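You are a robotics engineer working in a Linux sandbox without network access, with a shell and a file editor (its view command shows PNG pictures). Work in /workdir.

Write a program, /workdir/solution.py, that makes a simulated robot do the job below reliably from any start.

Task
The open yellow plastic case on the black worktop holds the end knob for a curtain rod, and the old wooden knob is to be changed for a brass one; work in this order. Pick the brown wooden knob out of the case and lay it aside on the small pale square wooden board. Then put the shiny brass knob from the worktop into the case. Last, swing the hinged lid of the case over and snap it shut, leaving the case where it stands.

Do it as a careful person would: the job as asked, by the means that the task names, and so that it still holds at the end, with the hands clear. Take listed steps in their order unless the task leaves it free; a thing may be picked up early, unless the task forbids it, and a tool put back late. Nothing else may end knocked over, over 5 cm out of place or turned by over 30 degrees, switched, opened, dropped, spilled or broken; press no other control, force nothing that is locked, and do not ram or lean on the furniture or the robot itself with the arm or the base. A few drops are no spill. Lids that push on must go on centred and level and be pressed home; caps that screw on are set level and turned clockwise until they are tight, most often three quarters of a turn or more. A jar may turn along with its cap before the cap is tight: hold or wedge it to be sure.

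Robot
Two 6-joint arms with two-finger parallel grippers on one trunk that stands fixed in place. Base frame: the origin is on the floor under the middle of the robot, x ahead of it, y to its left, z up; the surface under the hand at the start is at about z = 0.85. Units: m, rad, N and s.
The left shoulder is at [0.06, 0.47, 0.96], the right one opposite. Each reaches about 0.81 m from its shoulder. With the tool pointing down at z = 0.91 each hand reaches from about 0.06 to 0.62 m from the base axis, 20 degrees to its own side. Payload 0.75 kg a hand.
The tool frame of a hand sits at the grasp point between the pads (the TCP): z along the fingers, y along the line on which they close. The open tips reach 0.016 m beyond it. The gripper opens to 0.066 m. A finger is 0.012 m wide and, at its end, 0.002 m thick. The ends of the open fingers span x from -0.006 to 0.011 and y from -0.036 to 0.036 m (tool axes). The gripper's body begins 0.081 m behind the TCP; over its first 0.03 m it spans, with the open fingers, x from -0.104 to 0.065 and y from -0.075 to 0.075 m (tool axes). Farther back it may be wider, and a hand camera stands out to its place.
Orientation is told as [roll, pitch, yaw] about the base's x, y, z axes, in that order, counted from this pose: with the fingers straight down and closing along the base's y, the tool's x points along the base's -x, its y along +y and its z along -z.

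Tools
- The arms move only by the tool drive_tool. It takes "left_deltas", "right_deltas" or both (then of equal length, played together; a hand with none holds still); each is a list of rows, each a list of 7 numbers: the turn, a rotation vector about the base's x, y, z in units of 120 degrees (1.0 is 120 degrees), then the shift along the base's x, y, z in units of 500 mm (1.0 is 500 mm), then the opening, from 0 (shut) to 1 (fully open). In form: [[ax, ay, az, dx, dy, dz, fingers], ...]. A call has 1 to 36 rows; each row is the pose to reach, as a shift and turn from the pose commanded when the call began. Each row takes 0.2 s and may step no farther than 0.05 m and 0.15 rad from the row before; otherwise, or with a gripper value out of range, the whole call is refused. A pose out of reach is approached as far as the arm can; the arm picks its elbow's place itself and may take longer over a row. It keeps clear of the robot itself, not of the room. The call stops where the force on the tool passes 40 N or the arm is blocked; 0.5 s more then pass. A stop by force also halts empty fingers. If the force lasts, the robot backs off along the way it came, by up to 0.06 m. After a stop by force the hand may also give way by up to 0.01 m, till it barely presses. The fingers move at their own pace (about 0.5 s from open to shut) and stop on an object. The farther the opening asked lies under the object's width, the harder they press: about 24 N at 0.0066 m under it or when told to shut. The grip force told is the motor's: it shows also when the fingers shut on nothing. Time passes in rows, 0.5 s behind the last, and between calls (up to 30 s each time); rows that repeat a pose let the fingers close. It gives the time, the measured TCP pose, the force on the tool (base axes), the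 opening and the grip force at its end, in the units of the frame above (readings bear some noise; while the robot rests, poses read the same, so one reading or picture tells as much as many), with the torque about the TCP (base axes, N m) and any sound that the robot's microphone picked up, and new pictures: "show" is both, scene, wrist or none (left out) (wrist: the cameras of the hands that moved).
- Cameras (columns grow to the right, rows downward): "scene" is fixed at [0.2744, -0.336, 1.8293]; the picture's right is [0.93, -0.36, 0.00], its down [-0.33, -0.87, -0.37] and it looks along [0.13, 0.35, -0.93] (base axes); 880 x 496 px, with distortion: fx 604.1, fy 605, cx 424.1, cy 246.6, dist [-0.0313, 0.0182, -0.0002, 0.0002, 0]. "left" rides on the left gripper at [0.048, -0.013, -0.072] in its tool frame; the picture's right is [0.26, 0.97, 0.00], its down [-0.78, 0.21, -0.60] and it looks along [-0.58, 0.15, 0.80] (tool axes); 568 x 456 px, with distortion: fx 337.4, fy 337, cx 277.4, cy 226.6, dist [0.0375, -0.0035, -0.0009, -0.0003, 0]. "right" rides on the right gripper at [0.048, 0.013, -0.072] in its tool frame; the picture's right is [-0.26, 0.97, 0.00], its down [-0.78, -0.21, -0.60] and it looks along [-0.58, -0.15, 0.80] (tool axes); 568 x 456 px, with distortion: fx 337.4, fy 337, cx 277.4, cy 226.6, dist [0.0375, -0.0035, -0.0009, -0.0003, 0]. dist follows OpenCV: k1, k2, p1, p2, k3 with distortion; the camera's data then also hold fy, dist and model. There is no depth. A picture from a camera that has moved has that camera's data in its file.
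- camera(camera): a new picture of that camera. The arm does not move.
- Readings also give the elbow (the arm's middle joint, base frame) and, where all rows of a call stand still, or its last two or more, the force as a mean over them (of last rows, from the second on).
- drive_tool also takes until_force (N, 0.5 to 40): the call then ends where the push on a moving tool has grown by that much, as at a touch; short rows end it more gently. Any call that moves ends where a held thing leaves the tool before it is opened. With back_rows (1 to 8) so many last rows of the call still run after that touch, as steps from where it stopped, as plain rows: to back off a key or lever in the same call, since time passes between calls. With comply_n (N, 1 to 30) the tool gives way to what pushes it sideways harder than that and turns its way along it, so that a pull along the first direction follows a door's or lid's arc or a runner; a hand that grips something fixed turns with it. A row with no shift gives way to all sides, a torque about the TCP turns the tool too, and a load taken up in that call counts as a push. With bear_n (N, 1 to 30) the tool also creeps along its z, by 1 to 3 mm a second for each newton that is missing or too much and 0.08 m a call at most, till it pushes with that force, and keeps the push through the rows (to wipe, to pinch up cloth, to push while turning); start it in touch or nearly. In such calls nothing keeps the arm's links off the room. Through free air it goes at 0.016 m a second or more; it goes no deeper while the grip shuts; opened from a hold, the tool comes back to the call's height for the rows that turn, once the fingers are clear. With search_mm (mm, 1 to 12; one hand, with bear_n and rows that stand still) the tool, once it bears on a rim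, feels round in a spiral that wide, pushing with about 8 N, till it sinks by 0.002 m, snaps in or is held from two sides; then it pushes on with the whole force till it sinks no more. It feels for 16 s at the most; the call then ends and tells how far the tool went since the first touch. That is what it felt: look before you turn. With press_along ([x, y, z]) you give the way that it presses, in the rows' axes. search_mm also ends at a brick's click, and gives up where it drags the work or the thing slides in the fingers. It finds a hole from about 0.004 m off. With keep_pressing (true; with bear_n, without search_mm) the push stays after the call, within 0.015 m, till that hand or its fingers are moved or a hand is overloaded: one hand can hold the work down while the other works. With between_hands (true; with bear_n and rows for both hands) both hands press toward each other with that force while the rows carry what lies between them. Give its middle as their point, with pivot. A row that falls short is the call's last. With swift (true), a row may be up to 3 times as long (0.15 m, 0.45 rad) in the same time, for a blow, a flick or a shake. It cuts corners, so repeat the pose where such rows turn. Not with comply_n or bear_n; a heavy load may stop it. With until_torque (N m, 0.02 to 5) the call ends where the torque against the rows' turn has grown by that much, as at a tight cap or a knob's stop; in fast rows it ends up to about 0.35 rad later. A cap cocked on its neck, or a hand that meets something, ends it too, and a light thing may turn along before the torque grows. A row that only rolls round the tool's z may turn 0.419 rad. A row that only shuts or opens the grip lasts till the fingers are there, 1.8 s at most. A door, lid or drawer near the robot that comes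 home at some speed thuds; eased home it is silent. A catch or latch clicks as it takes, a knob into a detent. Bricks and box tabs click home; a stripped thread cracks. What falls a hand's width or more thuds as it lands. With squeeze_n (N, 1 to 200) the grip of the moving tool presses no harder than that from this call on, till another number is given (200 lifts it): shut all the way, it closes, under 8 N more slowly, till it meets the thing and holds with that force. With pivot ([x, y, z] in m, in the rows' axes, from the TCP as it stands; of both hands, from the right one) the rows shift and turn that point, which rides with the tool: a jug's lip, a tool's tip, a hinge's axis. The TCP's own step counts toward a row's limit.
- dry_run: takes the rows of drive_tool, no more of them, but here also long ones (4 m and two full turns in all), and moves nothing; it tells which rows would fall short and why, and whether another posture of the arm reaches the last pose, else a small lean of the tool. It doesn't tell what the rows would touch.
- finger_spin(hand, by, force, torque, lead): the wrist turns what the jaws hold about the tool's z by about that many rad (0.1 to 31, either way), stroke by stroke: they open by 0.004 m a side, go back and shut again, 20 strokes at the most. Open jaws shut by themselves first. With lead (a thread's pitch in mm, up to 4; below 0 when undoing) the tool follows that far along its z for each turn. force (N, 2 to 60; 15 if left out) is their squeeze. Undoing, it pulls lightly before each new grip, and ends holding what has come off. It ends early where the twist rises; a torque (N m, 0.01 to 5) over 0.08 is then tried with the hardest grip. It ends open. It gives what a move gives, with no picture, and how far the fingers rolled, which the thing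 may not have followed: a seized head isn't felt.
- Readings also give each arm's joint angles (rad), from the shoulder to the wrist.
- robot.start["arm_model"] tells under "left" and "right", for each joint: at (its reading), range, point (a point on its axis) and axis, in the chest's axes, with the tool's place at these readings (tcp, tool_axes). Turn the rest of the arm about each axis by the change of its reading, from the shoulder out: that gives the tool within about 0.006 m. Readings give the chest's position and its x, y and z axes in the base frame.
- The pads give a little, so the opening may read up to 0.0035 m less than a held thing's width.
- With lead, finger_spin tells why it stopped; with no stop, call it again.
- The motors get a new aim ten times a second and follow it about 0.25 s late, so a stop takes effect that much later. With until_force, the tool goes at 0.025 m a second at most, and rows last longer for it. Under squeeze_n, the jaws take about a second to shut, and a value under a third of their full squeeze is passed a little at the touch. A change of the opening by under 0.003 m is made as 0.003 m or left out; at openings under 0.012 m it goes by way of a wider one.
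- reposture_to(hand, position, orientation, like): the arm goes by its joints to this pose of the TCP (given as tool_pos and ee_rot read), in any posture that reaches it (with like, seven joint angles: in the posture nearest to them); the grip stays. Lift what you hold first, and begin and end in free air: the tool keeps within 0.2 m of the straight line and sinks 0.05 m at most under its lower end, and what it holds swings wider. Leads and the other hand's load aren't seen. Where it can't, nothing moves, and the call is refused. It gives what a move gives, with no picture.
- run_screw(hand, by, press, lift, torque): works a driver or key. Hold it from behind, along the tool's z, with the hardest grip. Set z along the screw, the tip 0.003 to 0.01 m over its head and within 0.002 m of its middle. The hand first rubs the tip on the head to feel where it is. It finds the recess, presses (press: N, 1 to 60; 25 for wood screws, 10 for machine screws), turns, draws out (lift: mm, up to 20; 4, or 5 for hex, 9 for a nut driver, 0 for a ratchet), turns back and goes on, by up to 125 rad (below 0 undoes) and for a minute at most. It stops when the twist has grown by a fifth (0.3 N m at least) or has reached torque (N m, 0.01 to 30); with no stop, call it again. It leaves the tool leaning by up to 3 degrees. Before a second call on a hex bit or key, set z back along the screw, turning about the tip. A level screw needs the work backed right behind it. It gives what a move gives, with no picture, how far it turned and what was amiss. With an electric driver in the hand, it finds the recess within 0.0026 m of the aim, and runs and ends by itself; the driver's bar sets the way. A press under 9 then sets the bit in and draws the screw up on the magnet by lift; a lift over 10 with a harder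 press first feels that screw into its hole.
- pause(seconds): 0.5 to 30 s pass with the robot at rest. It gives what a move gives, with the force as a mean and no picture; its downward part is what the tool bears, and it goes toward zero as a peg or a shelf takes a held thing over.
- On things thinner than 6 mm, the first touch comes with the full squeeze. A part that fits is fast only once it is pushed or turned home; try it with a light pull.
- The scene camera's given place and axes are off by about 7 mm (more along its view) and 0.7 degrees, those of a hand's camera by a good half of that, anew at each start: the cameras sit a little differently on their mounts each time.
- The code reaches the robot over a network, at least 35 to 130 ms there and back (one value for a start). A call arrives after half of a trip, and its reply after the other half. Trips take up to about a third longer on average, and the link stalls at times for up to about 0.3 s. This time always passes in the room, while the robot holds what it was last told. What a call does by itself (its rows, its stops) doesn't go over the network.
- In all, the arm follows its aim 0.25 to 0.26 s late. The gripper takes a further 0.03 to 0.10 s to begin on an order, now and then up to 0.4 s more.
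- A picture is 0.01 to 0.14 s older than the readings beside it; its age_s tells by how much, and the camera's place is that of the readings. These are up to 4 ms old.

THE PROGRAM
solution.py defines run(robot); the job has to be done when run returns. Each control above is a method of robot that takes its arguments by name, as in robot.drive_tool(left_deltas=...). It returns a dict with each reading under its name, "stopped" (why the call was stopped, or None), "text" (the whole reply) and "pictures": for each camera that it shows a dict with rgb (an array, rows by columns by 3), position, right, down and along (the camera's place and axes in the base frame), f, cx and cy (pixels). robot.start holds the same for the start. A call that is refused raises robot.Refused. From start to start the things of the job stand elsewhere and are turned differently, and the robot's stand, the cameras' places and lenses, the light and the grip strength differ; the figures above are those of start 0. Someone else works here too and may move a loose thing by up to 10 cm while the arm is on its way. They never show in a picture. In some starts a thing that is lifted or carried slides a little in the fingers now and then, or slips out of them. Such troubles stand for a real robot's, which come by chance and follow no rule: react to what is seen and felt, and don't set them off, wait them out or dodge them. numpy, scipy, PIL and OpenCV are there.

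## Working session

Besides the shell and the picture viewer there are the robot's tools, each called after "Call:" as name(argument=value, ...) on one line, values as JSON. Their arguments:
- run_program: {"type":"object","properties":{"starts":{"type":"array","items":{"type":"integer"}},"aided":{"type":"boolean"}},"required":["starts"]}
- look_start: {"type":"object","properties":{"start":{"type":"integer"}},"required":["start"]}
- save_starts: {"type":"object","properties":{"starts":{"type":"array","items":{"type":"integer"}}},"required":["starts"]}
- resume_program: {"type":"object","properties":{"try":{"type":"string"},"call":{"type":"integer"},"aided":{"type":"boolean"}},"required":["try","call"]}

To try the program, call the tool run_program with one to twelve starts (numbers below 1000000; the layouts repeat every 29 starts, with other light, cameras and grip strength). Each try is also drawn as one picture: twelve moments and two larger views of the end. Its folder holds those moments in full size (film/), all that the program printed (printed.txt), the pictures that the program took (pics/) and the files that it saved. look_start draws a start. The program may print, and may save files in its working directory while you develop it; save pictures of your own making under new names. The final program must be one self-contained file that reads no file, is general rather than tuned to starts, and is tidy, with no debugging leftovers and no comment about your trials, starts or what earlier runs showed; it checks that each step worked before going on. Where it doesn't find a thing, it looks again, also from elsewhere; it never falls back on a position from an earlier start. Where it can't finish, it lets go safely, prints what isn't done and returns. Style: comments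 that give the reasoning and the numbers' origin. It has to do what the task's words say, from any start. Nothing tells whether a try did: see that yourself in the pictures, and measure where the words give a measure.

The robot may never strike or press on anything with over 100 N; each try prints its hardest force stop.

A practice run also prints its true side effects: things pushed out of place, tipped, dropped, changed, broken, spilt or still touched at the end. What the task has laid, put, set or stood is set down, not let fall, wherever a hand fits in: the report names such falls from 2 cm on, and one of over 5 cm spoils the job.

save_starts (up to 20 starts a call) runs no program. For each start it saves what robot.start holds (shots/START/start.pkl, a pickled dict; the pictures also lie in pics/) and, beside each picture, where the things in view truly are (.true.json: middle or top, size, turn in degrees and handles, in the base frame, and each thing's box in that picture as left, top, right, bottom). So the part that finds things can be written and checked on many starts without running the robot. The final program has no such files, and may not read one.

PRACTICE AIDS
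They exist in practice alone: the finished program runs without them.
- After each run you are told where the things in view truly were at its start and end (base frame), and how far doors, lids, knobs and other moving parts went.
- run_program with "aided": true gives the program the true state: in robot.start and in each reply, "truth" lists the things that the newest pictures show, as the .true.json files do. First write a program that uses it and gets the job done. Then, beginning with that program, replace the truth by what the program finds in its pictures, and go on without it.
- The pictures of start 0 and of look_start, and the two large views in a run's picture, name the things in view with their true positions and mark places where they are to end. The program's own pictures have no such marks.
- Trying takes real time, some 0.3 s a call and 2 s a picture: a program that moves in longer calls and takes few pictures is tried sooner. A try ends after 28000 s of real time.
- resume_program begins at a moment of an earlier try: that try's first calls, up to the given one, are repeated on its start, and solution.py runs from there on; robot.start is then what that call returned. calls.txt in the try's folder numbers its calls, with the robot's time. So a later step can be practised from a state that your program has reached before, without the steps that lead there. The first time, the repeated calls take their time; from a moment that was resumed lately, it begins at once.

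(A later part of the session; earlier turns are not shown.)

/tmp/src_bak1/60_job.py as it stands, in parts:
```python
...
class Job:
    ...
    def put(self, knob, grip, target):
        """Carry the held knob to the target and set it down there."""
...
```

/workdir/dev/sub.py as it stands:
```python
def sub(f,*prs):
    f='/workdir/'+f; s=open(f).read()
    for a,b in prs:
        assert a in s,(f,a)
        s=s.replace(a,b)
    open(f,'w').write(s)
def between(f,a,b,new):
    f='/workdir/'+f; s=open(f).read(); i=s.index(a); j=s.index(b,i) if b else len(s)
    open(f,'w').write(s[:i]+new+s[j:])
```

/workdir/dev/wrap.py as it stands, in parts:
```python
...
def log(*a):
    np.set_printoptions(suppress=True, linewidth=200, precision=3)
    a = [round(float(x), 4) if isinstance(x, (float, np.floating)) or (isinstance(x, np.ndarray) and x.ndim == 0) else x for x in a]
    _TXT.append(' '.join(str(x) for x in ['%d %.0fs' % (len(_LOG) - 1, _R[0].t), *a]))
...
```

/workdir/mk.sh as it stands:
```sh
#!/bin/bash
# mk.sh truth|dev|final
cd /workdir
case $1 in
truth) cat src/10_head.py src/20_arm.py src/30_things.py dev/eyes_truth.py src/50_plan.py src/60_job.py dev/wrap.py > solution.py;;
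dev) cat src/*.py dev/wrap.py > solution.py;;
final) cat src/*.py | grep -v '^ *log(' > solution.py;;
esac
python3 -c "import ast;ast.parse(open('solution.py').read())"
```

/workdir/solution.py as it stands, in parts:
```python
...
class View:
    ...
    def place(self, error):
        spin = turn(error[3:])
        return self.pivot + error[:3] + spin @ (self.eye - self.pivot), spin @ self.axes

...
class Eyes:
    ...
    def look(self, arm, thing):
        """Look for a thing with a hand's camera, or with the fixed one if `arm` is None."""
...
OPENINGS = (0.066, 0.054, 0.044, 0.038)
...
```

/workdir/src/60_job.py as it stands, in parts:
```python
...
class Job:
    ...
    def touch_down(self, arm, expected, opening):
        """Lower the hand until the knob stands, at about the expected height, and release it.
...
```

```bash
cd /workdir; cat src/60_job.py; cat dev/wrap.py
```

```text
# ------------------------------------------------------------------------------- the job

class Stopped(Exception):
    """A move ended early: the hand met something or fell short, or its load slipped out."""


class Job:
    def __init__(self, robot):
        self.arms = [Arm(robot, "left"), Arm(robot, "right")]
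        self.room = Room()
        self.eyes = Eyes(robot, self.room, self.arms)
        eye = np.array(robot.start["pictures"]["scene"]["position"])
        self.parked = {arm: parking(arm, eye) for arm in self.arms}

    # --- moving about

    def move(self, arm, *poses, **options):
        if not arm.move(*poses, **options):
            raise Stopped(arm.reading["stopped"] or "the hand did not get there")

    def back_off(self, arm, distance, **options):
        p, axes = arm.pose()
        self.move(arm, (p - distance * axes[:, 2], axes), **options)

    def travel(self, arm, pose, opening, load=None):
        """Go to a pose by a free way, the other hand out of it; False if there is none."""
        cost, way = route(arm, self.room, arm.pose(), pose, opening, load)
        if cost == np.inf:
            return False
        for other in self.arms:
            if other is not arm:
                self.park(other)
        arm.opening = opening
        for waypoint in way:
            self.move(arm, waypoint, step=0.03 if load is None else 0.02)
        return True

    def travel_to_best(self, options, opening):
        """Of (cost, arm, pose), go to the cheapest that has a free way; returns arm and axes."""
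        tried = Counter()
        for cost, arm, pose in sorted(options, key=cost_of):
            tried[arm] += 1
            if cost < np.inf and tried[arm] <= 10 and self.travel(arm, pose, opening):
                log('best', arm.side, cost, pose[0], pose[1][:, 2])
                return arm, pose[1]
        return None, None

    def park(self, arm):
        p, axes = self.parked[arm]
        if np.linalg.norm(arm.read_pose()[0] - p) > 0.05:
            for waypoint in route(arm, self.room, arm.pose(), (p + arm.shift, axes), arm.opening)[1]:
                arm.move(waypoint)

    def let_go(self, arm):
        """Set down what the hand still holds, open it and draw it up along the fingers."""
        if arm.holds():
            self.touch_down(arm, TABLE + self.room.floor_at(arm.pose()[0]) + Knob.HEAD, OPENINGS[-1])
        p, axes = arm.pose()
        rise = max(TABLE + 0.11 - p[2], 0.0)
        arm.move((p - min(rise / -axes[2, 2], STAND_OFF) * axes[:, 2], axes), step=0.015)
        arm.set_fingers(FULL_OPENING)

    # --- looking

    def find(self, thing, near=None):
        """Look for a thing: from where a hand is, with the fixed camera, then from all over.

        Returns the arm whose camera saw it, or None for the fixed camera.
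        """
        if near is not None and self.eyes.look(near, thing):
            return near
        for arm in self.arms:
            self.park(arm)
        return None if self.eyes.look(None, thing) else self.search(thing)

    def search(self, thing):
        """Point a hand at one place after another until it sees the thing; returns its arm."""
        for spot in self.hiding_places(thing):
            arm = self.point_at(spot + UP * 0.02, thing)
            if arm is not None and self.eyes.look(arm, thing):
                return arm
        raise GiveUp(f"the {thing.name} is nowhere to be seen")

    def hiding_places(self, thing):
        """Where it was, blobs of its colour, in the case, behind the lid, and all else in reach."""
        by_case, hints = [], self.eyes.hints.get(thing, [])
        if self.room.case.pose is not None:
            inside, behind = [ORIGIN], [[-0.06, 0.125, 0.0], [0.06, 0.125, 0.0]]
            by_case = list(self.room.case.to_world(inside + behind if thing is self.room.wood else behind + inside))
        spots = by_case + hints if thing.pose is None else [thing.to_world(ORIGIN)] + hints + by_case
        return spots + list(block([0.3, 0.5], [0.3, 0.1, -0.1, -0.3], [TABLE]))

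    def point_at(self, spot, thing):
        """Bring a spot into a hand camera's clear view; returns that arm.

        At 0.22 m the hand clears the open lid, and 45 mm off its axis the spot lies in the
        upper part of the picture, where the fingers hide nothing.
        """
        options, steps = [], np.linspace(0.03, 0.25, 23)
        for arm in self.arms:
            for bias, heading, slant in attitudes(arm, spot, LEVEL[:7]):
                axes = attitude(heading, *slant)
                tcp = (spot - axes @ [-0.045, 0.0, 0.22])[None]
                sight = spot + steps[:, None, None] * unit(tcp + axes @ CAMERA_PLACE - spot)
                cone = (self.room.clearance(sight, [thing]) / steps).min()      # rad free round it
                free = self.room.clearance(carried(hand_points(arm, FULL_OPENING), tcp, axes))[0]
                cost = (bias + strain(arm, self.room, tcp, axes)
                        + 10 * shortfall(cone, 0.5) + 20 * shortfall(free, 0.04))
                options.append((cost, arm, (tcp[0], axes)))
        return self.travel_to_best(options, FULL_OPENING)[0]

    # --- moving a knob

    def pick(self, knob, grip):
        """Close in on the knob, looking at every stage, and grip it; False if that must be redone."""
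        arm, room = grip.arm, self.room
        allowed = present_cost(room, knob, grip) + 2.0
        was_lying, yaw = knob.lies(), knob.pose[2]
        if not self.travel(arm, grip_pose(room, knob, grip, STAND_OFF), FULL_OPENING):
            raise Stopped("there is no free way to it")
        arm.opening = grip.opening
        # The pads are 12 mm wide, the head's rim is 5 mm high, and closing centres it sideways.
        limits = np.array([0.0025, 0.0035, 0.0025])
        for looks in range(10):
            seen = self.eyes.follow(arm, knob) if looks else self.eyes.look(arm, knob)
            p, axes = arm.pose()
            miss = axes.T @ (knob.head() - p) - HOLD
            log('pick', knob.name, seen, (miss * 1000).round(1), knob.pose, (arm.shift * 1000).round(1), np.degrees(turn_between(np.eye(3), arm.twist)).round(1))
            turned = knob.lies() != was_lying or was_lying and abs(np.sin(knob.pose[2] - yaw)) > 0.35
            if not seen or turned or present_cost(room, knob, grip) > allowed:
                break
            if (np.abs(miss) < limits).all():
                arm.set_fingers(0.0)
                log('width', arm.read("width"))
                if arm.holds():
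                    return True
                arm.set_fingers(grip.opening)
                break
            # Friction, or a wall that a finger leans on, may forbid finer steps: ease the limits.
            limits += 0.0007 * (miss[2] < 0.008)
            if np.linalg.norm(miss[:2]) > 0.008 + 0.15 * miss[2]:
                # Too far off line to go on: line up first, with the fingertips above the knob.
                if miss[2] < 0.04:
                    self.back_off(arm, 0.05 - miss[2])
                back = max(miss[2], 0.055)
            else:
                back = next((stage for stage in (0.055, 0.02) if stage < miss[2] - 0.015), 0.0)
            self.move(arm, grip_pose(room, knob, grip, back), step=0.015 if back > 0.03 else 0.008)
        if miss[2] < STAND_OFF - 0.02:
            self.back_off(arm, min(STAND_OFF - miss[2], STAND_OFF), step=0.015)
        return False

    def carry(self, knob, take, put):
        """Bring the held knob over its place; returns the grip with which to set it down.

        If the place has moved or is not reached, the plan is made anew; as a last resort the
        knob goes back to where it came from.
        """
        arm, room = take.arm, self.room
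        self.back_off(arm, LIFT, step=0.012)
        for tries in range(6):
            try:
                if self.travel(arm, grip_pose(room, knob, put, LIFT), 0.0, knob):
                    target = room.case if put.place.on is knob else put.place.on
                    seen = self.eyes.look(arm, target) or self.eyes.look(None, target)
                    moved = np.linalg.norm(grip_pose(room, knob, put, LIFT)[0] - arm.pose()[0])
                    log('over', target.name, seen, moved, target.pose, (arm.shift * 1000).round(1), np.degrees(turn_between(np.eye(3), arm.twist)).round(1))
                    if moved < 0.025 and present_cost(room, knob, put) < np.inf:
                        return put
            except Stopped:
                if not arm.holds():
                    raise
            places = [take.place._replace(cost=20.0)] + [put.place] * (tries < 3)
            puts = grips([arm], room, knob, places, [take.slant])
            put = cheapest_carry(room, knob, [take], puts, arm.pose())[2] or take
        raise Stopped("no way led to a place for it")

    def set_down(self, knob, put):
        """Lower the held knob on to its place, open the hand and draw it back."""
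        arm, room = put.arm, self.room
        self.move(arm, grip_pose(room, knob, put, 0.03), step=0.012)
        self.eyes.look(arm, room.case if put.place.on is knob else put.place.on)
        log('low', (arm.shift * 1000).round(1), np.degrees(turn_between(np.eye(3), arm.twist)).round(1))
        head, (tcp, axes) = head_at(room, knob, put.place), grip_pose(room, knob, put)
        # The last stretch is straight down, so that every joint has taken up its friction.
        self.move(arm, (tcp + UP * 0.016, axes), (tcp + UP * 0.006, axes), step=0.006, free=False)
        self.touch_down(arm, tcp[2], put.opening)
        knob.pose[[0, 1, 4]] = *head[:2], room.floor_at(head)
        self.back_off(arm, STAND_OFF, step=0.015)

    def touch_down(self, arm, expected, opening):
        """Lower the hand until the knob stands, at about the expected height, and release it.

        The force readings are mostly joint friction, but the soft arm stops at the lightest
        touch, so the touch shows as the hand no longer following its command. Friction alone
        can hold it up for 25 mm of command, so a halt far too high has to last that long.
        """
        height, ahead, width = arm.pose()[0][2], 0.0, arm.read("width")
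        while height > expected - 0.012 and ahead < np.clip(1.5 * (height - expected), 0.004, 0.03):
            if not arm.nudge(-0.004 * UP):
                ahead = 0.0
                break
            height, before = arm.pose()[0][2], height
            ahead = 0.0 if before - height > 0.003 else ahead + 0.004 - (before - height)
            log('down', height - expected, ahead)
            # A slippery knob gives way instead, and the pads close in under its head.
            if height < expected + 0.008 and abs(arm.read("width") - width) > 0.0005:
                break
        # Opened while it still presses, the hand would spring forward and drag things along.
        arm.nudge(ahead * UP)
        arm.set_fingers(opening)

    def rests_in(self, knob, goal):
        """Whether the whole knob is within the goal's edge."""
        return goal.inset(knob.head()) > Knob.RADIUS

    def bring(self, knob, goal):
        """Set a knob down in the case or on the board, and see that it stays there."""
        near, was_set_down, misses = None, False, 0
        for _ in range(14):
            try:
                near = self.find(knob, near)
                if was_set_down and self.rests_in(knob, goal):
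                    return
                cost, take, put = plan_transfer(self.arms, self.room, knob, goal)
                if take is None:
                    if self.rests_in(knob, goal):
                        print(f"The {knob.name} slipped into its place and is left as it lies.")
                        return
                    # A close look from above may yet show it to lie otherwise.
                    misses += 1
                    if misses == 3:
                        raise GiveUp(f"no hand has the reach and the room to move the {knob.name}")
                    near = self.search(knob)
                    continue
                log('plan', knob.name, knob.pose, take.arm.side, cost, np.degrees([take.heading, *take.slant, put.heading]).round(), take.opening, put.opening, put.place.on.name, put.place.spot)
                near, was_set_down = take.arm, False
                if self.pick(knob, take):
                    self.set_down(knob, self.carry(knob, take, put))
                    was_set_down = True
            except Stopped as why:
                print(f"Stopped while moving the {knob.name}: {why}")
                if near is not None and near.opening == 0:
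                    knob.pose[:2] = near.pose()[0][:2]          # it is under the hand
                for arm in self.arms:
                    self.let_go(arm)
        raise GiveUp(f"the {knob.name} could not be brought to the {goal.name}")

    # --- the lid

    def on_lid(self, point, angle):
        """World position of a point given on the shut lid, with the lid open by `angle`."""
        return self.room.case.to_world(self.room.case.swung(np.array(point), angle))

    def swing_lid(self):
        """Push the lid over with the shut fingertips, following its arc for 55 degrees."""
        case = self.room.case
        angles = np.linspace(case.pose[3], max(case.pose[3] - np.radians(55), 0.1), 8)

        def arc(axes):
            # Three quarters of the way out from the hinge, and toward the near end for reach;
            # the way in starts 25 mm off the lid.
            tips = [self.on_lid([-0.04, -0.037, case.TOP + 0.025], angles[0])]
            tips += [self.on_lid([-0.04, -0.037, case.TOP + 0.001], angle) for angle in angles]
            return np.array([tips[0] - 0.05 * axes[:, 2]] + tips) - axes @ FINGERTIP

        options = []
        for arm in self.arms:
            points = hand_points(arm, 0.0)
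            for bias, heading, slant in attitudes(arm, case.to_world(ORIGIN)):
                axes = attitude(heading, *slant)
                tcps = arc(axes)
                hand = carried(points[points[:, 2] < -0.03], tcps, axes)
                free = min(case.lid_distance(part, angle).min()
                           for part, angle in zip(hand, np.r_[angles[:1], angles[:1], angles]))
                if free > 0.004:
                    cost = bias + strain(arm, self.room, tcps, axes) + 6 * shortfall(free, 0.025)
                    options.append((cost, arm, (tcps[0], axes)))
        arm, axes = self.travel_to_best(options, 0.0)
        if arm is None:
            raise Stopped("no hand can get behind it")
        self.eyes.look(arm, case)
        tcps = arc(axes)
        self.move(arm, (tcps[1], axes), step=0.015)
        arm.move(*[(tcp, axes) for tcp in tcps[2:]], step=0.01, free=False)
        case.pose[3] = angles[-1]
        self.back_off(arm, 0.04)

    def press_lid(self):
        """Press the lid home over its catch, until that is heard to take."""
        case = self.room.case
        # Behind the catch, where the lid is flat and the case's bottom is still underneath.
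        point = [0.0, -0.045, case.TOP]
        options = []
        for arm in self.arms:
            tip = self.on_lid(point, case.pose[3])
            for bias, heading, slant in attitudes(arm, tip):
                axes = attitude(heading, *slant)
                tcps = tip - axes @ FINGERTIP + UP * np.array([[0.05], [0.0], [-0.06]])
                options.append((2 * bias + strain(arm, Room(), tcps, axes), arm, (tcps[0], axes)))
        arm, axes = self.travel_to_best(options, 0.0)
        if arm is None:
            raise Stopped("no hand can reach it to press it")
        self.eyes.look(arm, case)
        arm.heard_click = False
        self.move(arm, (self.on_lid(point, case.pose[3]) - axes @ FINGERTIP + UP * 0.015, axes), step=0.015)
        tcp = self.on_lid(point, 0.0) - axes @ FINGERTIP
        # The arm yields 1 mm to about 0.35 N, so 0.09 m past the lid is the catch's 25 N and more.
        for depth in np.arange(0.005, 0.1, 0.01):
            went_on = arm.move((tcp - UP * depth, axes), step=0.005, free=False)
            log('pressing', depth, ((arm.pose()[0] - tcp) * 1000).round(1), arm.read("force"), arm.reading.get("heard"))
            if arm.heard_click or not went_on:
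                break
        self.move(arm, (tcp + UP * 0.06, axes), step=0.015)

    def shut_lid(self):
        case = self.room.case
        for arm in self.arms:
            arm.heard_click = False
        for _ in range(6):
            try:
                self.find(case)
                log('lid', case.pose[:3], np.degrees(case.pose[3]))
                # Unlatched, the lid rests on its catch 2.6 degrees open, which a picture
                # hardly shows; the click tells the difference.
                if any(arm.heard_click for arm in self.arms) and case.pose[3] < np.radians(10):
                    return
                if case.pose[3] > np.radians(15):
                    self.swing_lid()
                else:
                    self.press_lid()
            except Stopped as why:
                print(f"Stopped while shutting the lid: {why}")
                for arm in self.arms:
                    self.let_go(arm)
        raise GiveUp("the lid was not heard to snap shut")

    # --- all of it

    def work(self):
        room = self.room
        self.find(room.case)
        self.find(room.board)
        self.bring(room.wood, room.board)
        self.bring(room.brass, room.case)
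        self.shut_lid()
        # The wooden knob has lain in the open all this while.
        self.find(room.wood)
        if not self.rests_in(room.wood, room.board):
            self.bring(room.wood, room.board)

    def withdraw(self):
        for arm in self.arms:
            self.let_go(arm)
            self.park(arm)


def run(robot):
    job = Job(robot)
    try:
        job.work()
        print("Done: wooden knob on the board, brass knob in the case, lid snapped shut.")
    except (GiveUp, Stopped) as why:
        print("Not done:", why)
    job.withdraw()


import pickle as _pk, time as _tm
_run = run
_LOG = []
class _Rec:
    def __init__(s, r): s._r = r; s.start = r.start; s.Refused = r.Refused; s.t = 0; _LOG.append(('start', None, r.start))
    def __getattr__(s, n):
        f = getattr(s._r, n)
        def g(**k):
            o = f(**k); _LOG.append((n, k, o)); s.t = o.get('time', s.t)
            if o.get('stopped') or o.get('heard'): log('  !!', o.get('stopped'), o.get('heard'))
            for l in o.get('text', '').split('\n'):
                if 'out of reach' in l: log('  !!', l)
            return o
        return g
def log(*a):
    np.set_printoptions(suppress=True, linewidth=200, precision=3)
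    a = [round(float(x), 4) if isinstance(x, (float, np.floating)) or (isinstance(x, np.ndarray) and x.ndim == 0) else x for x in a]
    _TXT.append(' '.join(str(x) for x in ['%d %.0fs' % (len(_LOG) - 1, _R[0].t), *a]))
_TXT = []; _R = []; _V = {}
_adopt = Eyes.adopt
def _ad(self, arm, view, fit):
    _V[len(_LOG) - 1] = dict(cam=arm.side if arm else 'scene', eye=view.eye, axes=view.axes, pivot=view.pivot, clear=np.packbits(view.clear), state=fit.state.copy(), slots={t.name: s for t, s in fit.slots.items()})
    _adopt(self, arm, view, fit)
Eyes.adopt = _ad
def run(robot):
    _R.append(_Rec(robot)); t = _tm.process_time()
    try: _run(_R[0])
    finally:
        log('cpu', _tm.process_time() - t)
        open('log.txt', 'w').write('\n'.join(_TXT) + '\n')
        _pk.dump(_V, open('views.pkl', 'wb'))
        _pk.dump(_LOG, open('log.pkl', 'wb'))
```

```bash
cd /workdir; ls runs/020_start79 runs/020_start79/pics runs/020_start79/film; sed -n '/^48 /,/^71 /p' runs/020_start79/log.txt | cut -c1-260 | head -70
```

```text
runs/020_start79:
calls.txt
film
film.png
log.pkl
log.txt
pics
printed.txt
solution.py
views.pkl

runs/020_start79/film:
00_0s.png
01_7s.png
02_16s.png
03_33s.png
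04_46s.png
05_71s.png
06_92s.png
07_99s.png
08_117s.png
09_138s.png
10_157s.png
11_163s.png

runs/020_start79/pics:
000_left.json
000_left.png
000_right.json
000_right.png
000_scene.json
000_scene.png
004_scene.json
004_scene.png
005_scene.json
005_scene.png
006_scene.json
006_scene.png
009_right.json
009_right.png
011_right.json
011_right.png
013_right.json
013_right.png
016_right.json
016_right.png
022_right.json
022_right.png
025_right.json
025_right.png
033_right.json
033_right.png
036_scene.json
036_scene.png
039_right.json
039_right.png
041_right.json
041_right.png
042_right.json
042_right.png
044_right.json
044_right.png
050_left.json
050_left.png
052_left.json
052_left.png
053_left.json
053_left.png
056_left.json
056_left.png
058_left.json
058_left.png
067_left.json
067_left.png
068_scene.json
068_scene.png
070_left.json
070_left.png
082_left.json
082_left.png
087_scene.json
087_scene.png
089_left.json
089_left.png
095_scene.json
095_scene.png
097_right.json
097_right.png
106_scene.json
106_scene.png
107_scene.json
107_scene.png
48 89s width 0.028
54 98s     fit yellow case (0.38, 45)
54 98s     fit pale board (0.0, 0)
54 98s   look left yellow case False
55 98s     fit yellow case (0.89, 108)
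55 98s     fit pale board (0.94, 80)
55 98s   look None yellow case True
55 98s over yellow case True 0.0025 [0.551 0.006 0.009 1.83 ] [ 2.7 11.1 -1.7] [0.4 1.  0.1]
57 101s     fit yellow case (0.2, 18)
57 101s     fit pale board (0.0, 0)
57 101s   look left yellow case False
57 101s low [ 2.7 11.1 -1.7] [0.4 1.  0.1]
59 104s down -0.0009 0.0
60 105s down -0.0021 0.0028
61 106s down -0.0051 0.0
62 107s down -0.0053 0.0038
63 108s down -0.0055 0.0076
67 113s     fit yellow case (0.82, 99)
67 113s     fit pale board (0.0, 0)
67 113s     fit brass knob (0.73, 79)
67 113s   look left brass knob True
71 122s     fit yellow case (0.97, 106)
```

```bash
cd /workdir; python3 - <<'E'
import cv2, numpy as np, pickle
d='runs/020_start79/pics/'
ims=[cv2.resize(cv2.imread(d+n+'.png'),(500,400)) for n in ['067_left','070_left','082_left']]
s=[cv2.resize(cv2.imread(d+n+'.png')[:,200:820],(500,400)) for n in ['068_scene','087_scene']]
f=cv2.resize(cv2.imread('runs/020_start79/film/07_99s.png'),(500,400))
cv2.imwrite('/tmp/z.jpg',np.vstack([np.hstack(ims),np.hstack(s+[f])]))
L=pickle.load(open('runs/020_start79/log.pkl','rb'))
np.set_printoptions(suppress=True,precision=4,linewidth=200)
for i in range(49,72):
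    n,k,o=L[i]
    print(i,n,o.get('time'),o.get('left_tool_pos'),o.get('left_ee_rot'),o.get('left_force'),o.get('left_width'))
E
grep -n "pose\|case" runs/020_start79/log.txt | sed -n 1,0p; python3 - <<'E'
import pickle,numpy as np
np.set_printoptions(suppress=True,precision=4,linewidth=200)
V=pickle.load(open('/workdir/runs/020_start79/views.pkl','rb'))
for k,v in V.items():
    if 'yellow case' in v['slots']: print(k,v['cam'],v['state'][v['slots']['yellow case']])
E
```

```text
49 drive_tool 91.6 [0.321, 0.2051, 0.9328] [-0.014, -0.787, 0.187] [0.5, 1.5, -9.9] 0.028
50 drive_tool 93.0 [0.3133, 0.2043, 0.9508] [-0.012, -0.789, 0.187] [1.4, 1.6, -10.9] 0.028
51 drive_tool 95.2 [0.3483, 0.0738, 0.9477] [-0.009, -0.787, 0.131] [-5.2, 16.7, -1.0] 0.028
52 drive_tool 97.4 [0.4544, -0.0113, 0.945] [-0.002, -0.775, 0.075] [-14.1, 26.5, -3.2] 0.028
53 drive_tool 98.4 [0.4604, -0.0109, 0.9394] [-0.016, -0.783, 0.086] [1.0, -3.8, 6.0] 0.028
54 camera None None None None None
55 camera None None None None None
56 drive_tool 100.6 [0.491, -0.0044, 0.9031] [-0.012, -0.787, 0.087] [-14.3, 22.3, 0.4] 0.028
57 camera None None None None None
58 drive_tool 102.8 [0.5117, -0.0059, 0.8883] [-0.014, -0.78, 0.084] [-2.3, 3.8, 4.3] 0.028
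59 drive_tool 103.8 [0.5119, -0.0057, 0.8825] [-0.005, -0.778, 0.079] [-9.8, 16.1, 2.0] 0.028
60 drive_tool 104.8 [0.512, -0.0057, 0.8813] [-0.005, -0.78, 0.079] [0.9, -2.7, 4.4] 0.028
61 drive_tool 105.8 [0.5125, -0.0062, 0.8783] [-0.009, -0.78, 0.082] [3.5, -6.0, 5.3] 0.028
62 drive_tool 106.8 [0.5135, -0.0065, 0.8781] [-0.021, -0.789, 0.094] [6.5, -11.6, 8.7] 0.028
63 drive_tool 107.8 [0.514, -0.007, 0.8779] [-0.03, -0.792, 0.099] [6.7, -11.8, 10.3] 0.028
64 drive_tool 108.8 [0.5139, -0.0069, 0.8779] [-0.03, -0.792, 0.101] [0.4, 0.2, 4.0] 0.028
65 drive_tool 110.4 [0.5157, -0.0048, 0.8781] [-0.029, -0.794, 0.102] [14.7, -23.5, 8.7] 0.0652
66 drive_tool 112.8 [0.4399, -0.013, 0.9521] [-0.007, -0.794, 0.084] [13.5, -26.2, -0.4] 0.0659
67 camera None None None None None
68 drive_tool 116.7 [0.4341, -0.0127, 0.9639] [-0.011, -0.787, 0.089] [-0.5, 2.1, -9.1] 0.0659
69 drive_tool 118.9 [0.3522, 0.152, 1.0626] [-0.038, -0.415, 0.104] [9.8, -15.8, 3.2] 0.0659
70 drive_tool 122.1 [0.2488, 0.4716, 1.1387] [-0.045, -0.031, 0.105] [1.3, -1.7, -8.8] 0.0659
71 camera None None None None None
1:3 7s     fit yellow case (0.97, 108)
3 scene [0.5515 0.0059 0.0104 1.8276]
4 scene [0.5514 0.0059 0.0087 1.8306]
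5 scene [0.5514 0.006  0.0077 1.8308]
7 right [0.5512 0.005  0.0035 1.8309]
29 scene [0.5514 0.0059 0.008  1.8292]
55 scene [0.5514 0.0058 0.0095 1.83  ]
67 left [0.552  0.0063 0.0189 1.8391]
71 scene [ 0.5492 -0.0049  0.0557  1.8332]
73 left [ 0.5487 -0.0048  0.0511  1.8322]
78 scene [ 0.5499 -0.0045  0.0568  0.0643]
80 right [ 0.55   -0.005   0.0571  0.0562]
87 scene [ 0.5518 -0.0037  0.0544  0.055 ]
88 scene [ 0.5517 -0.0036  0.0546  0.0544]
```

View /tmp/z.jpg

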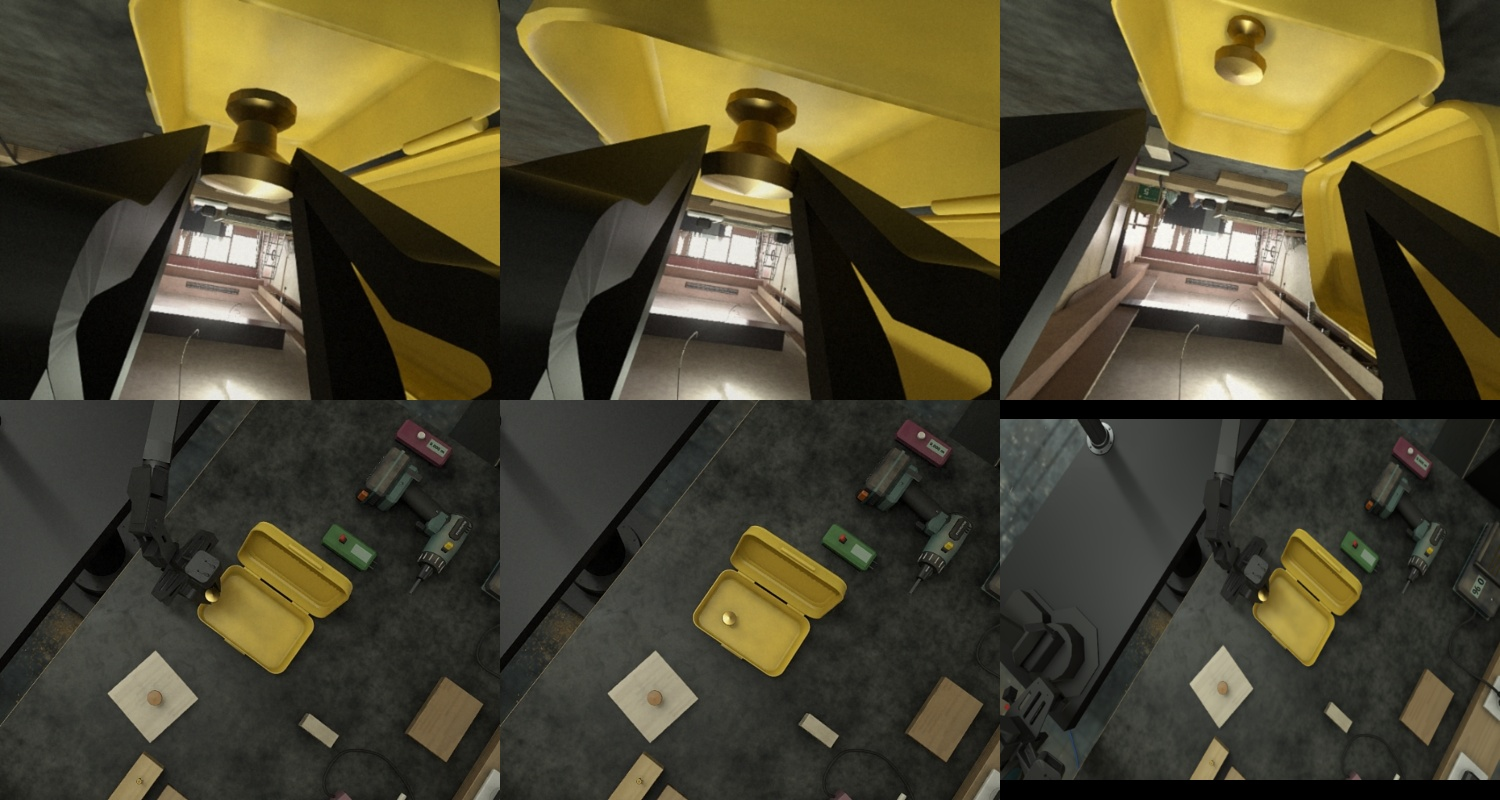

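```bash
cd /workdir; for d in runs/01[2-9]_* runs/020_*; do [ -f $d/log.txt ] && echo $d $(grep -B4 -E "^[0-9]+ [0-9]+s (over yellow|low)" $d/log.txt | grep -E "look (left|right) yellow" | awk '{print $4,$7}' | tr '\n' ' ') ; done; cat dev/ov.py | head -40
```

```text
runs/012_start2 right True right True
runs/013_start29 left False left False right True right True
runs/013_start41 left True left True right True right True
runs/013_start49 left True left True right True right True
runs/013_start57 left True left True left False left True left True left True
runs/013_start75 left True left True right True right True
runs/014_start104 left True left True right True right True
runs/014_start86 left True left True left True left True
runs/015_start133 left True left True right True right True
runs/015_start65 left True left True
runs/015_start66 left True left True left True left True
runs/015_start72 right True right False
runs/015_start76 left True left True right True right True
runs/015_start80 left True left True
runs/016_start88 left False left False
runs/016_start90 left True left True
runs/016_start91 right True right False
runs/016_start92 left False left True
runs/016_start93 left True left True
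runs/016_start96 left True left True right True right True
runs/016_start97 left True left True
runs/016_start98 left True left True
runs/017_start65 left True left True
runs/017_start66
runs/017_start88
runs/017_start97 right True right True
runs/018_start66
runs/018_start88
runs/018_start93
runs/018_start98
runs/019_start133 left True left False right True right True
runs/019_start72 right True right False
runs/019_start76
runs/019_start91
runs/020_start105 left True left True
runs/020_start108 right True right True
runs/020_start76 left True left False
runs/020_start79 left False left False
runs/020_start95 left True left True
runs/020_start97 left True left True
# overlays of a run's fits: ov.py RUN ids...
from lib import *
d='/workdir/runs/'+sys.argv[1]; L=pickle.load(open(d+'/log.pkl','rb')); V=pickle.load(open(d+'/views.pkl','rb')); r=Room(); N={t.name:t for t in(r.case,r.board,r.wood,r.brass)}; ims=[]
for i in map(int,sys.argv[2:]):
    w=V[i]; v=View(L[i][2]['pictures'][w['cam']],ORIGIN)
    if w['cam']!='scene': v.__class__=HandView
    v.eye,v.axes,v.pivot=w['eye'],w['axes'],w['pivot']; v.clear=np.unpackbits(w['clear'])[:v.clear.size].reshape(v.clear.shape)
    im=draw(v,Fit(w['state'],0,{N[n]:s for n,s in w['slots'].items()},0,0))
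    if w['cam']=='scene': im=np.ascontiguousarray(im[20:476,180:748])
    cv2.putText(im,str(i),(5,440),0,1,(0,255,0),2); ims.append(im)
montage(ims,W=1500)
```

```bash
cd /workdir; cp -r src /tmp/src_bak_020; cat > /tmp/e.py <<'E'
import sys; sys.path.insert(0,'dev')
from sub import sub
sub('src/60_job.py',
("""                    seen = self.eyes.look(arm, target) or self.eyes.look(None, target)
""","""                    if not self.eyes.look(arm, target):
                        self.eyes.look(None, target)
"""),
("log('over', target.name, seen, moved,","log('over', target.name, moved,"),
("""        self.eyes.look(arm, room.case if put.place.on is knob else put.place.on)
        log('low'""","""        seen = self.eyes.look(arm, room.case if put.place.on is knob else put.place.on)
        log('low'"""),
("""        self.touch_down(arm, tcp[2], put.opening)
""","""        # Without that look the hand may be 2 cm nearer a wall than planned, so it opens less.
        self.touch_down(arm, tcp[2], put.opening if seen else min(put.opening, OPENINGS[2]))
"""),
("""    except (GiveUp, Stopped) as why:""","""    except (GiveUp, Stopped, robot.Refused) as why:"""),
)
E
python3 /tmp/e.py; ./mk.sh final; awk 'length>100{print FILENAME": "FNR": "length": "$0}' solution.py; wc -l solution.py
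```

```text
solution.py: 113: 103:         """Whether the fingers press on something: with 20 N or more, on a neck 12 mm thick or more."""
solution.py: 204: 110:             if np.linalg.norm(sag[:3] - self.sag[:3]) > 0.035 or np.linalg.norm(sag[3:] - self.sag[3:]) > 0.2:
solution.py: 326: 102:         return prism_distance({"in": inside, "out": outside, None: np.maximum(inside, outside)}[keep],
solution.py: 392: 102:         return prism_distance(self.clutter[cell[..., 0], cell[..., 1]], points[..., 2] - TABLE - 0.04)
solution.py: 417: 113:         return ramp(red, 0.08, 0.16) * ramp(red - 0.3 * yellow, -0.03, 0.05) * ramp(red - 0.3 * yellow, 0.4, 0.3)
solution.py: 509: 111:         return np.stack([self.picture["cx"] + self.focus * x, self.picture["cy"] + self.picture["fy"] * y], -1)
solution.py: 559: 104:             path = points[:, None] + unit(eye - points)[:, None] * np.arange(0.004, 0.2, 0.003)[:, None]
solution.py: 568: 104:         sights = (unit(points - eye)[:, None] + outward[:, None] * offsets[:, None] / self.focus) @ axes
solution.py: 581: 104:         change = np.linalg.norm(np.subtract(*(self.sample(self.pixels(sights[:, None] + side * ways))[0]
solution.py: 583: 115:         return edges[rows], sights, quality[rows, best[rows]] * ramp(change[:, 1] / (change[:, 0] + 0.1), 1.0, 0.4)
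solution.py: 608: 112:                 weights = quality / (1 + ((gap + slopes @ change) / scale) ** 2) ** 2 / max(2.0, reach / 3) ** 2
solution.py: 614: 109:         play = max(1.5, 0.0006 * self.focus / np.linalg.norm(thing.to_world(ORIGIN, state[slot]) - self.eye))
solution.py: 641: 103:             self.blank_out(self.pivot + (body + [0.0, self.width / 2, 0.0]) * [1, side, 1] @ tool.T, 3)
solution.py: 647: 101:         """For each offset of the camera, how much darker than their surroundings the fingers are."""
solution.py: 649: 107:         parts = np.r_[np.linspace(0.02, 0.98, 20), np.linspace(1.15, 1.85, 8), np.linspace(2.02, 2.98, 20)]
solution.py: 650: 108:         edge = np.array([np.interp(np.r_[parts, parts + 0.001], range(4), c) for c in self.FINGER_EDGE.T]).T
solution.py: 654: 101:             points, further = np.split((edge + [0.0, self.width / 2, 0.0]) * [1, side, 1] - place, 2)
solution.py: 655: 110:             outward = side * unit(self.pixels(further @ axes) - self.pixels(points @ axes))[:, ::-1] * [-1, 1]
solution.py: 657: 103:             outside, inside = (cv2.remap(brightness, (pixels + way * outward).astype(np.float32), None,
solution.py: 680: 105:         self.greys = {name: View(picture, ORIGIN).worktop_colour() for name, picture in pictures.items()}
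solution.py: 684: 102:         self.hints = {}             # for each knob, the blobs of its colour that the fixed camera saw
solution.py: 703: 101:             yaw, lean = (0.0, 0.0) if pose[3] == 0 else (0.3 if np.sin(pose[3]) > 0.7 else 1.0, 0.03)
solution.py: 715: 114:         return fit.support > (np.interp(fit.samples, [35, 60], [0.72, 0.53]) if isinstance(thing, Knob) else 0.42)
solution.py: 724: 105:                 known, big, big.pose, self.doubt_in(big, big.pose, 0.003 if arm else 0.015), self.COARSE)
solution.py: 749: 108:         fit = view.fit(Fit(np.zeros(6), np.diag(np.repeat([0.006, 0.012], 3)), {}, 0.0, 0), knob, knob.pose,
solution.py: 772: 111:         points, pixels = view.worktop(known.state[:6], 0.05 if thing is self.room.case else thing.FLOOR, 0.004)
solution.py: 777: 101:         count, labels = cv2.connectedComponents(cv2.erode(patches.astype(np.uint8), np.ones((3, 3))))
solution.py: 783: 114:             turns = [[thing.pose[2] + yaw, lid] for yaw in (0.0, -0.5, 0.5) for lid in (0.0, 1.0, Case.WIDE_OPEN)]
solution.py: 790: 113:                     fits.append(view.fit(known, thing, pose, self.doubt_in(thing, pose, 0.05, 0.3), self.COARSE))
solution.py: 806: 108:         score[rows] = np.where(seen, border(knob, view.colours(inside), view.colours(outside)), 0.5).mean(1)
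solution.py: 815: 117:         taken = [other.pose[:2] for other in (room.wood, room.brass) if other is not knob and other.pose is not None]
solution.py: 846: 121:             self.hints[knob] = [np.r_[spot, TABLE] for spot in sorted(spots, key=lambda s: np.linalg.norm(s - expected))]
solution.py: 853: 111:                 sure = attempt(np.r_[expected + step[:2], 0.0, upright] for step in block(steps, steps, [0.0]))
solution.py: 859: 104:             attempt(np.r_[spot + 0.006 * np.sin(lean) * np.array([np.cos(yaw), np.sin(yaw)]), yaw, lean]
solution.py: 870: 111:         rgb, seen = view.sample(view.project(np.dstack([cells, np.full(room.MAP_SIZE, TABLE + 0.015)]), error))
solution.py: 874: 102:         room.clutter = np.minimum(cv2.distanceTransform(1 - odd, cv2.DIST_L2, 3) * room.MAP_CELL, 1.0)
solution.py: 1009: 107:                      + 2 * shortfall(room.clutter_distance(np.hstack([fingers, body])).min() + 0.01, 0.04))
solution.py: 1100: 111:     sights = unit(block(np.linspace(0.25, 0.65, 9), np.linspace(-0.35, 0.35, 15), [TABLE, TABLE + 0.15]) - eye)
solution.py: 1218: 101:             for waypoint in route(arm, self.room, arm.pose(), (p + arm.shift, axes), arm.opening)[1]:
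solution.py: 1224: 101:             self.touch_down(arm, TABLE + self.room.floor_at(arm.pose()[0]) + Knob.HEAD, OPENINGS[-1])
solution.py: 1256: 116:             by_case = list(self.room.case.to_world(inside + behind if thing is self.room.wood else behind + inside))
solution.py: 1257: 101:         spots = by_case + hints if thing.pose is None else [thing.to_world(ORIGIN)] + hints + by_case
solution.py: 1282: 102:         """Close in on the knob, looking at every stage, and grip it; False if that must be redone."""
solution.py: 1295: 101:             turned = knob.lies() != was_lying or was_lying and abs(np.sin(knob.pose[2] - yaw)) > 0.35
solution.py: 1469: 108:         self.move(arm, (self.on_lid(point, case.pose[3]) - axes @ FINGERTIP + UP * 0.015, axes), step=0.015)
1526 solution.py
```

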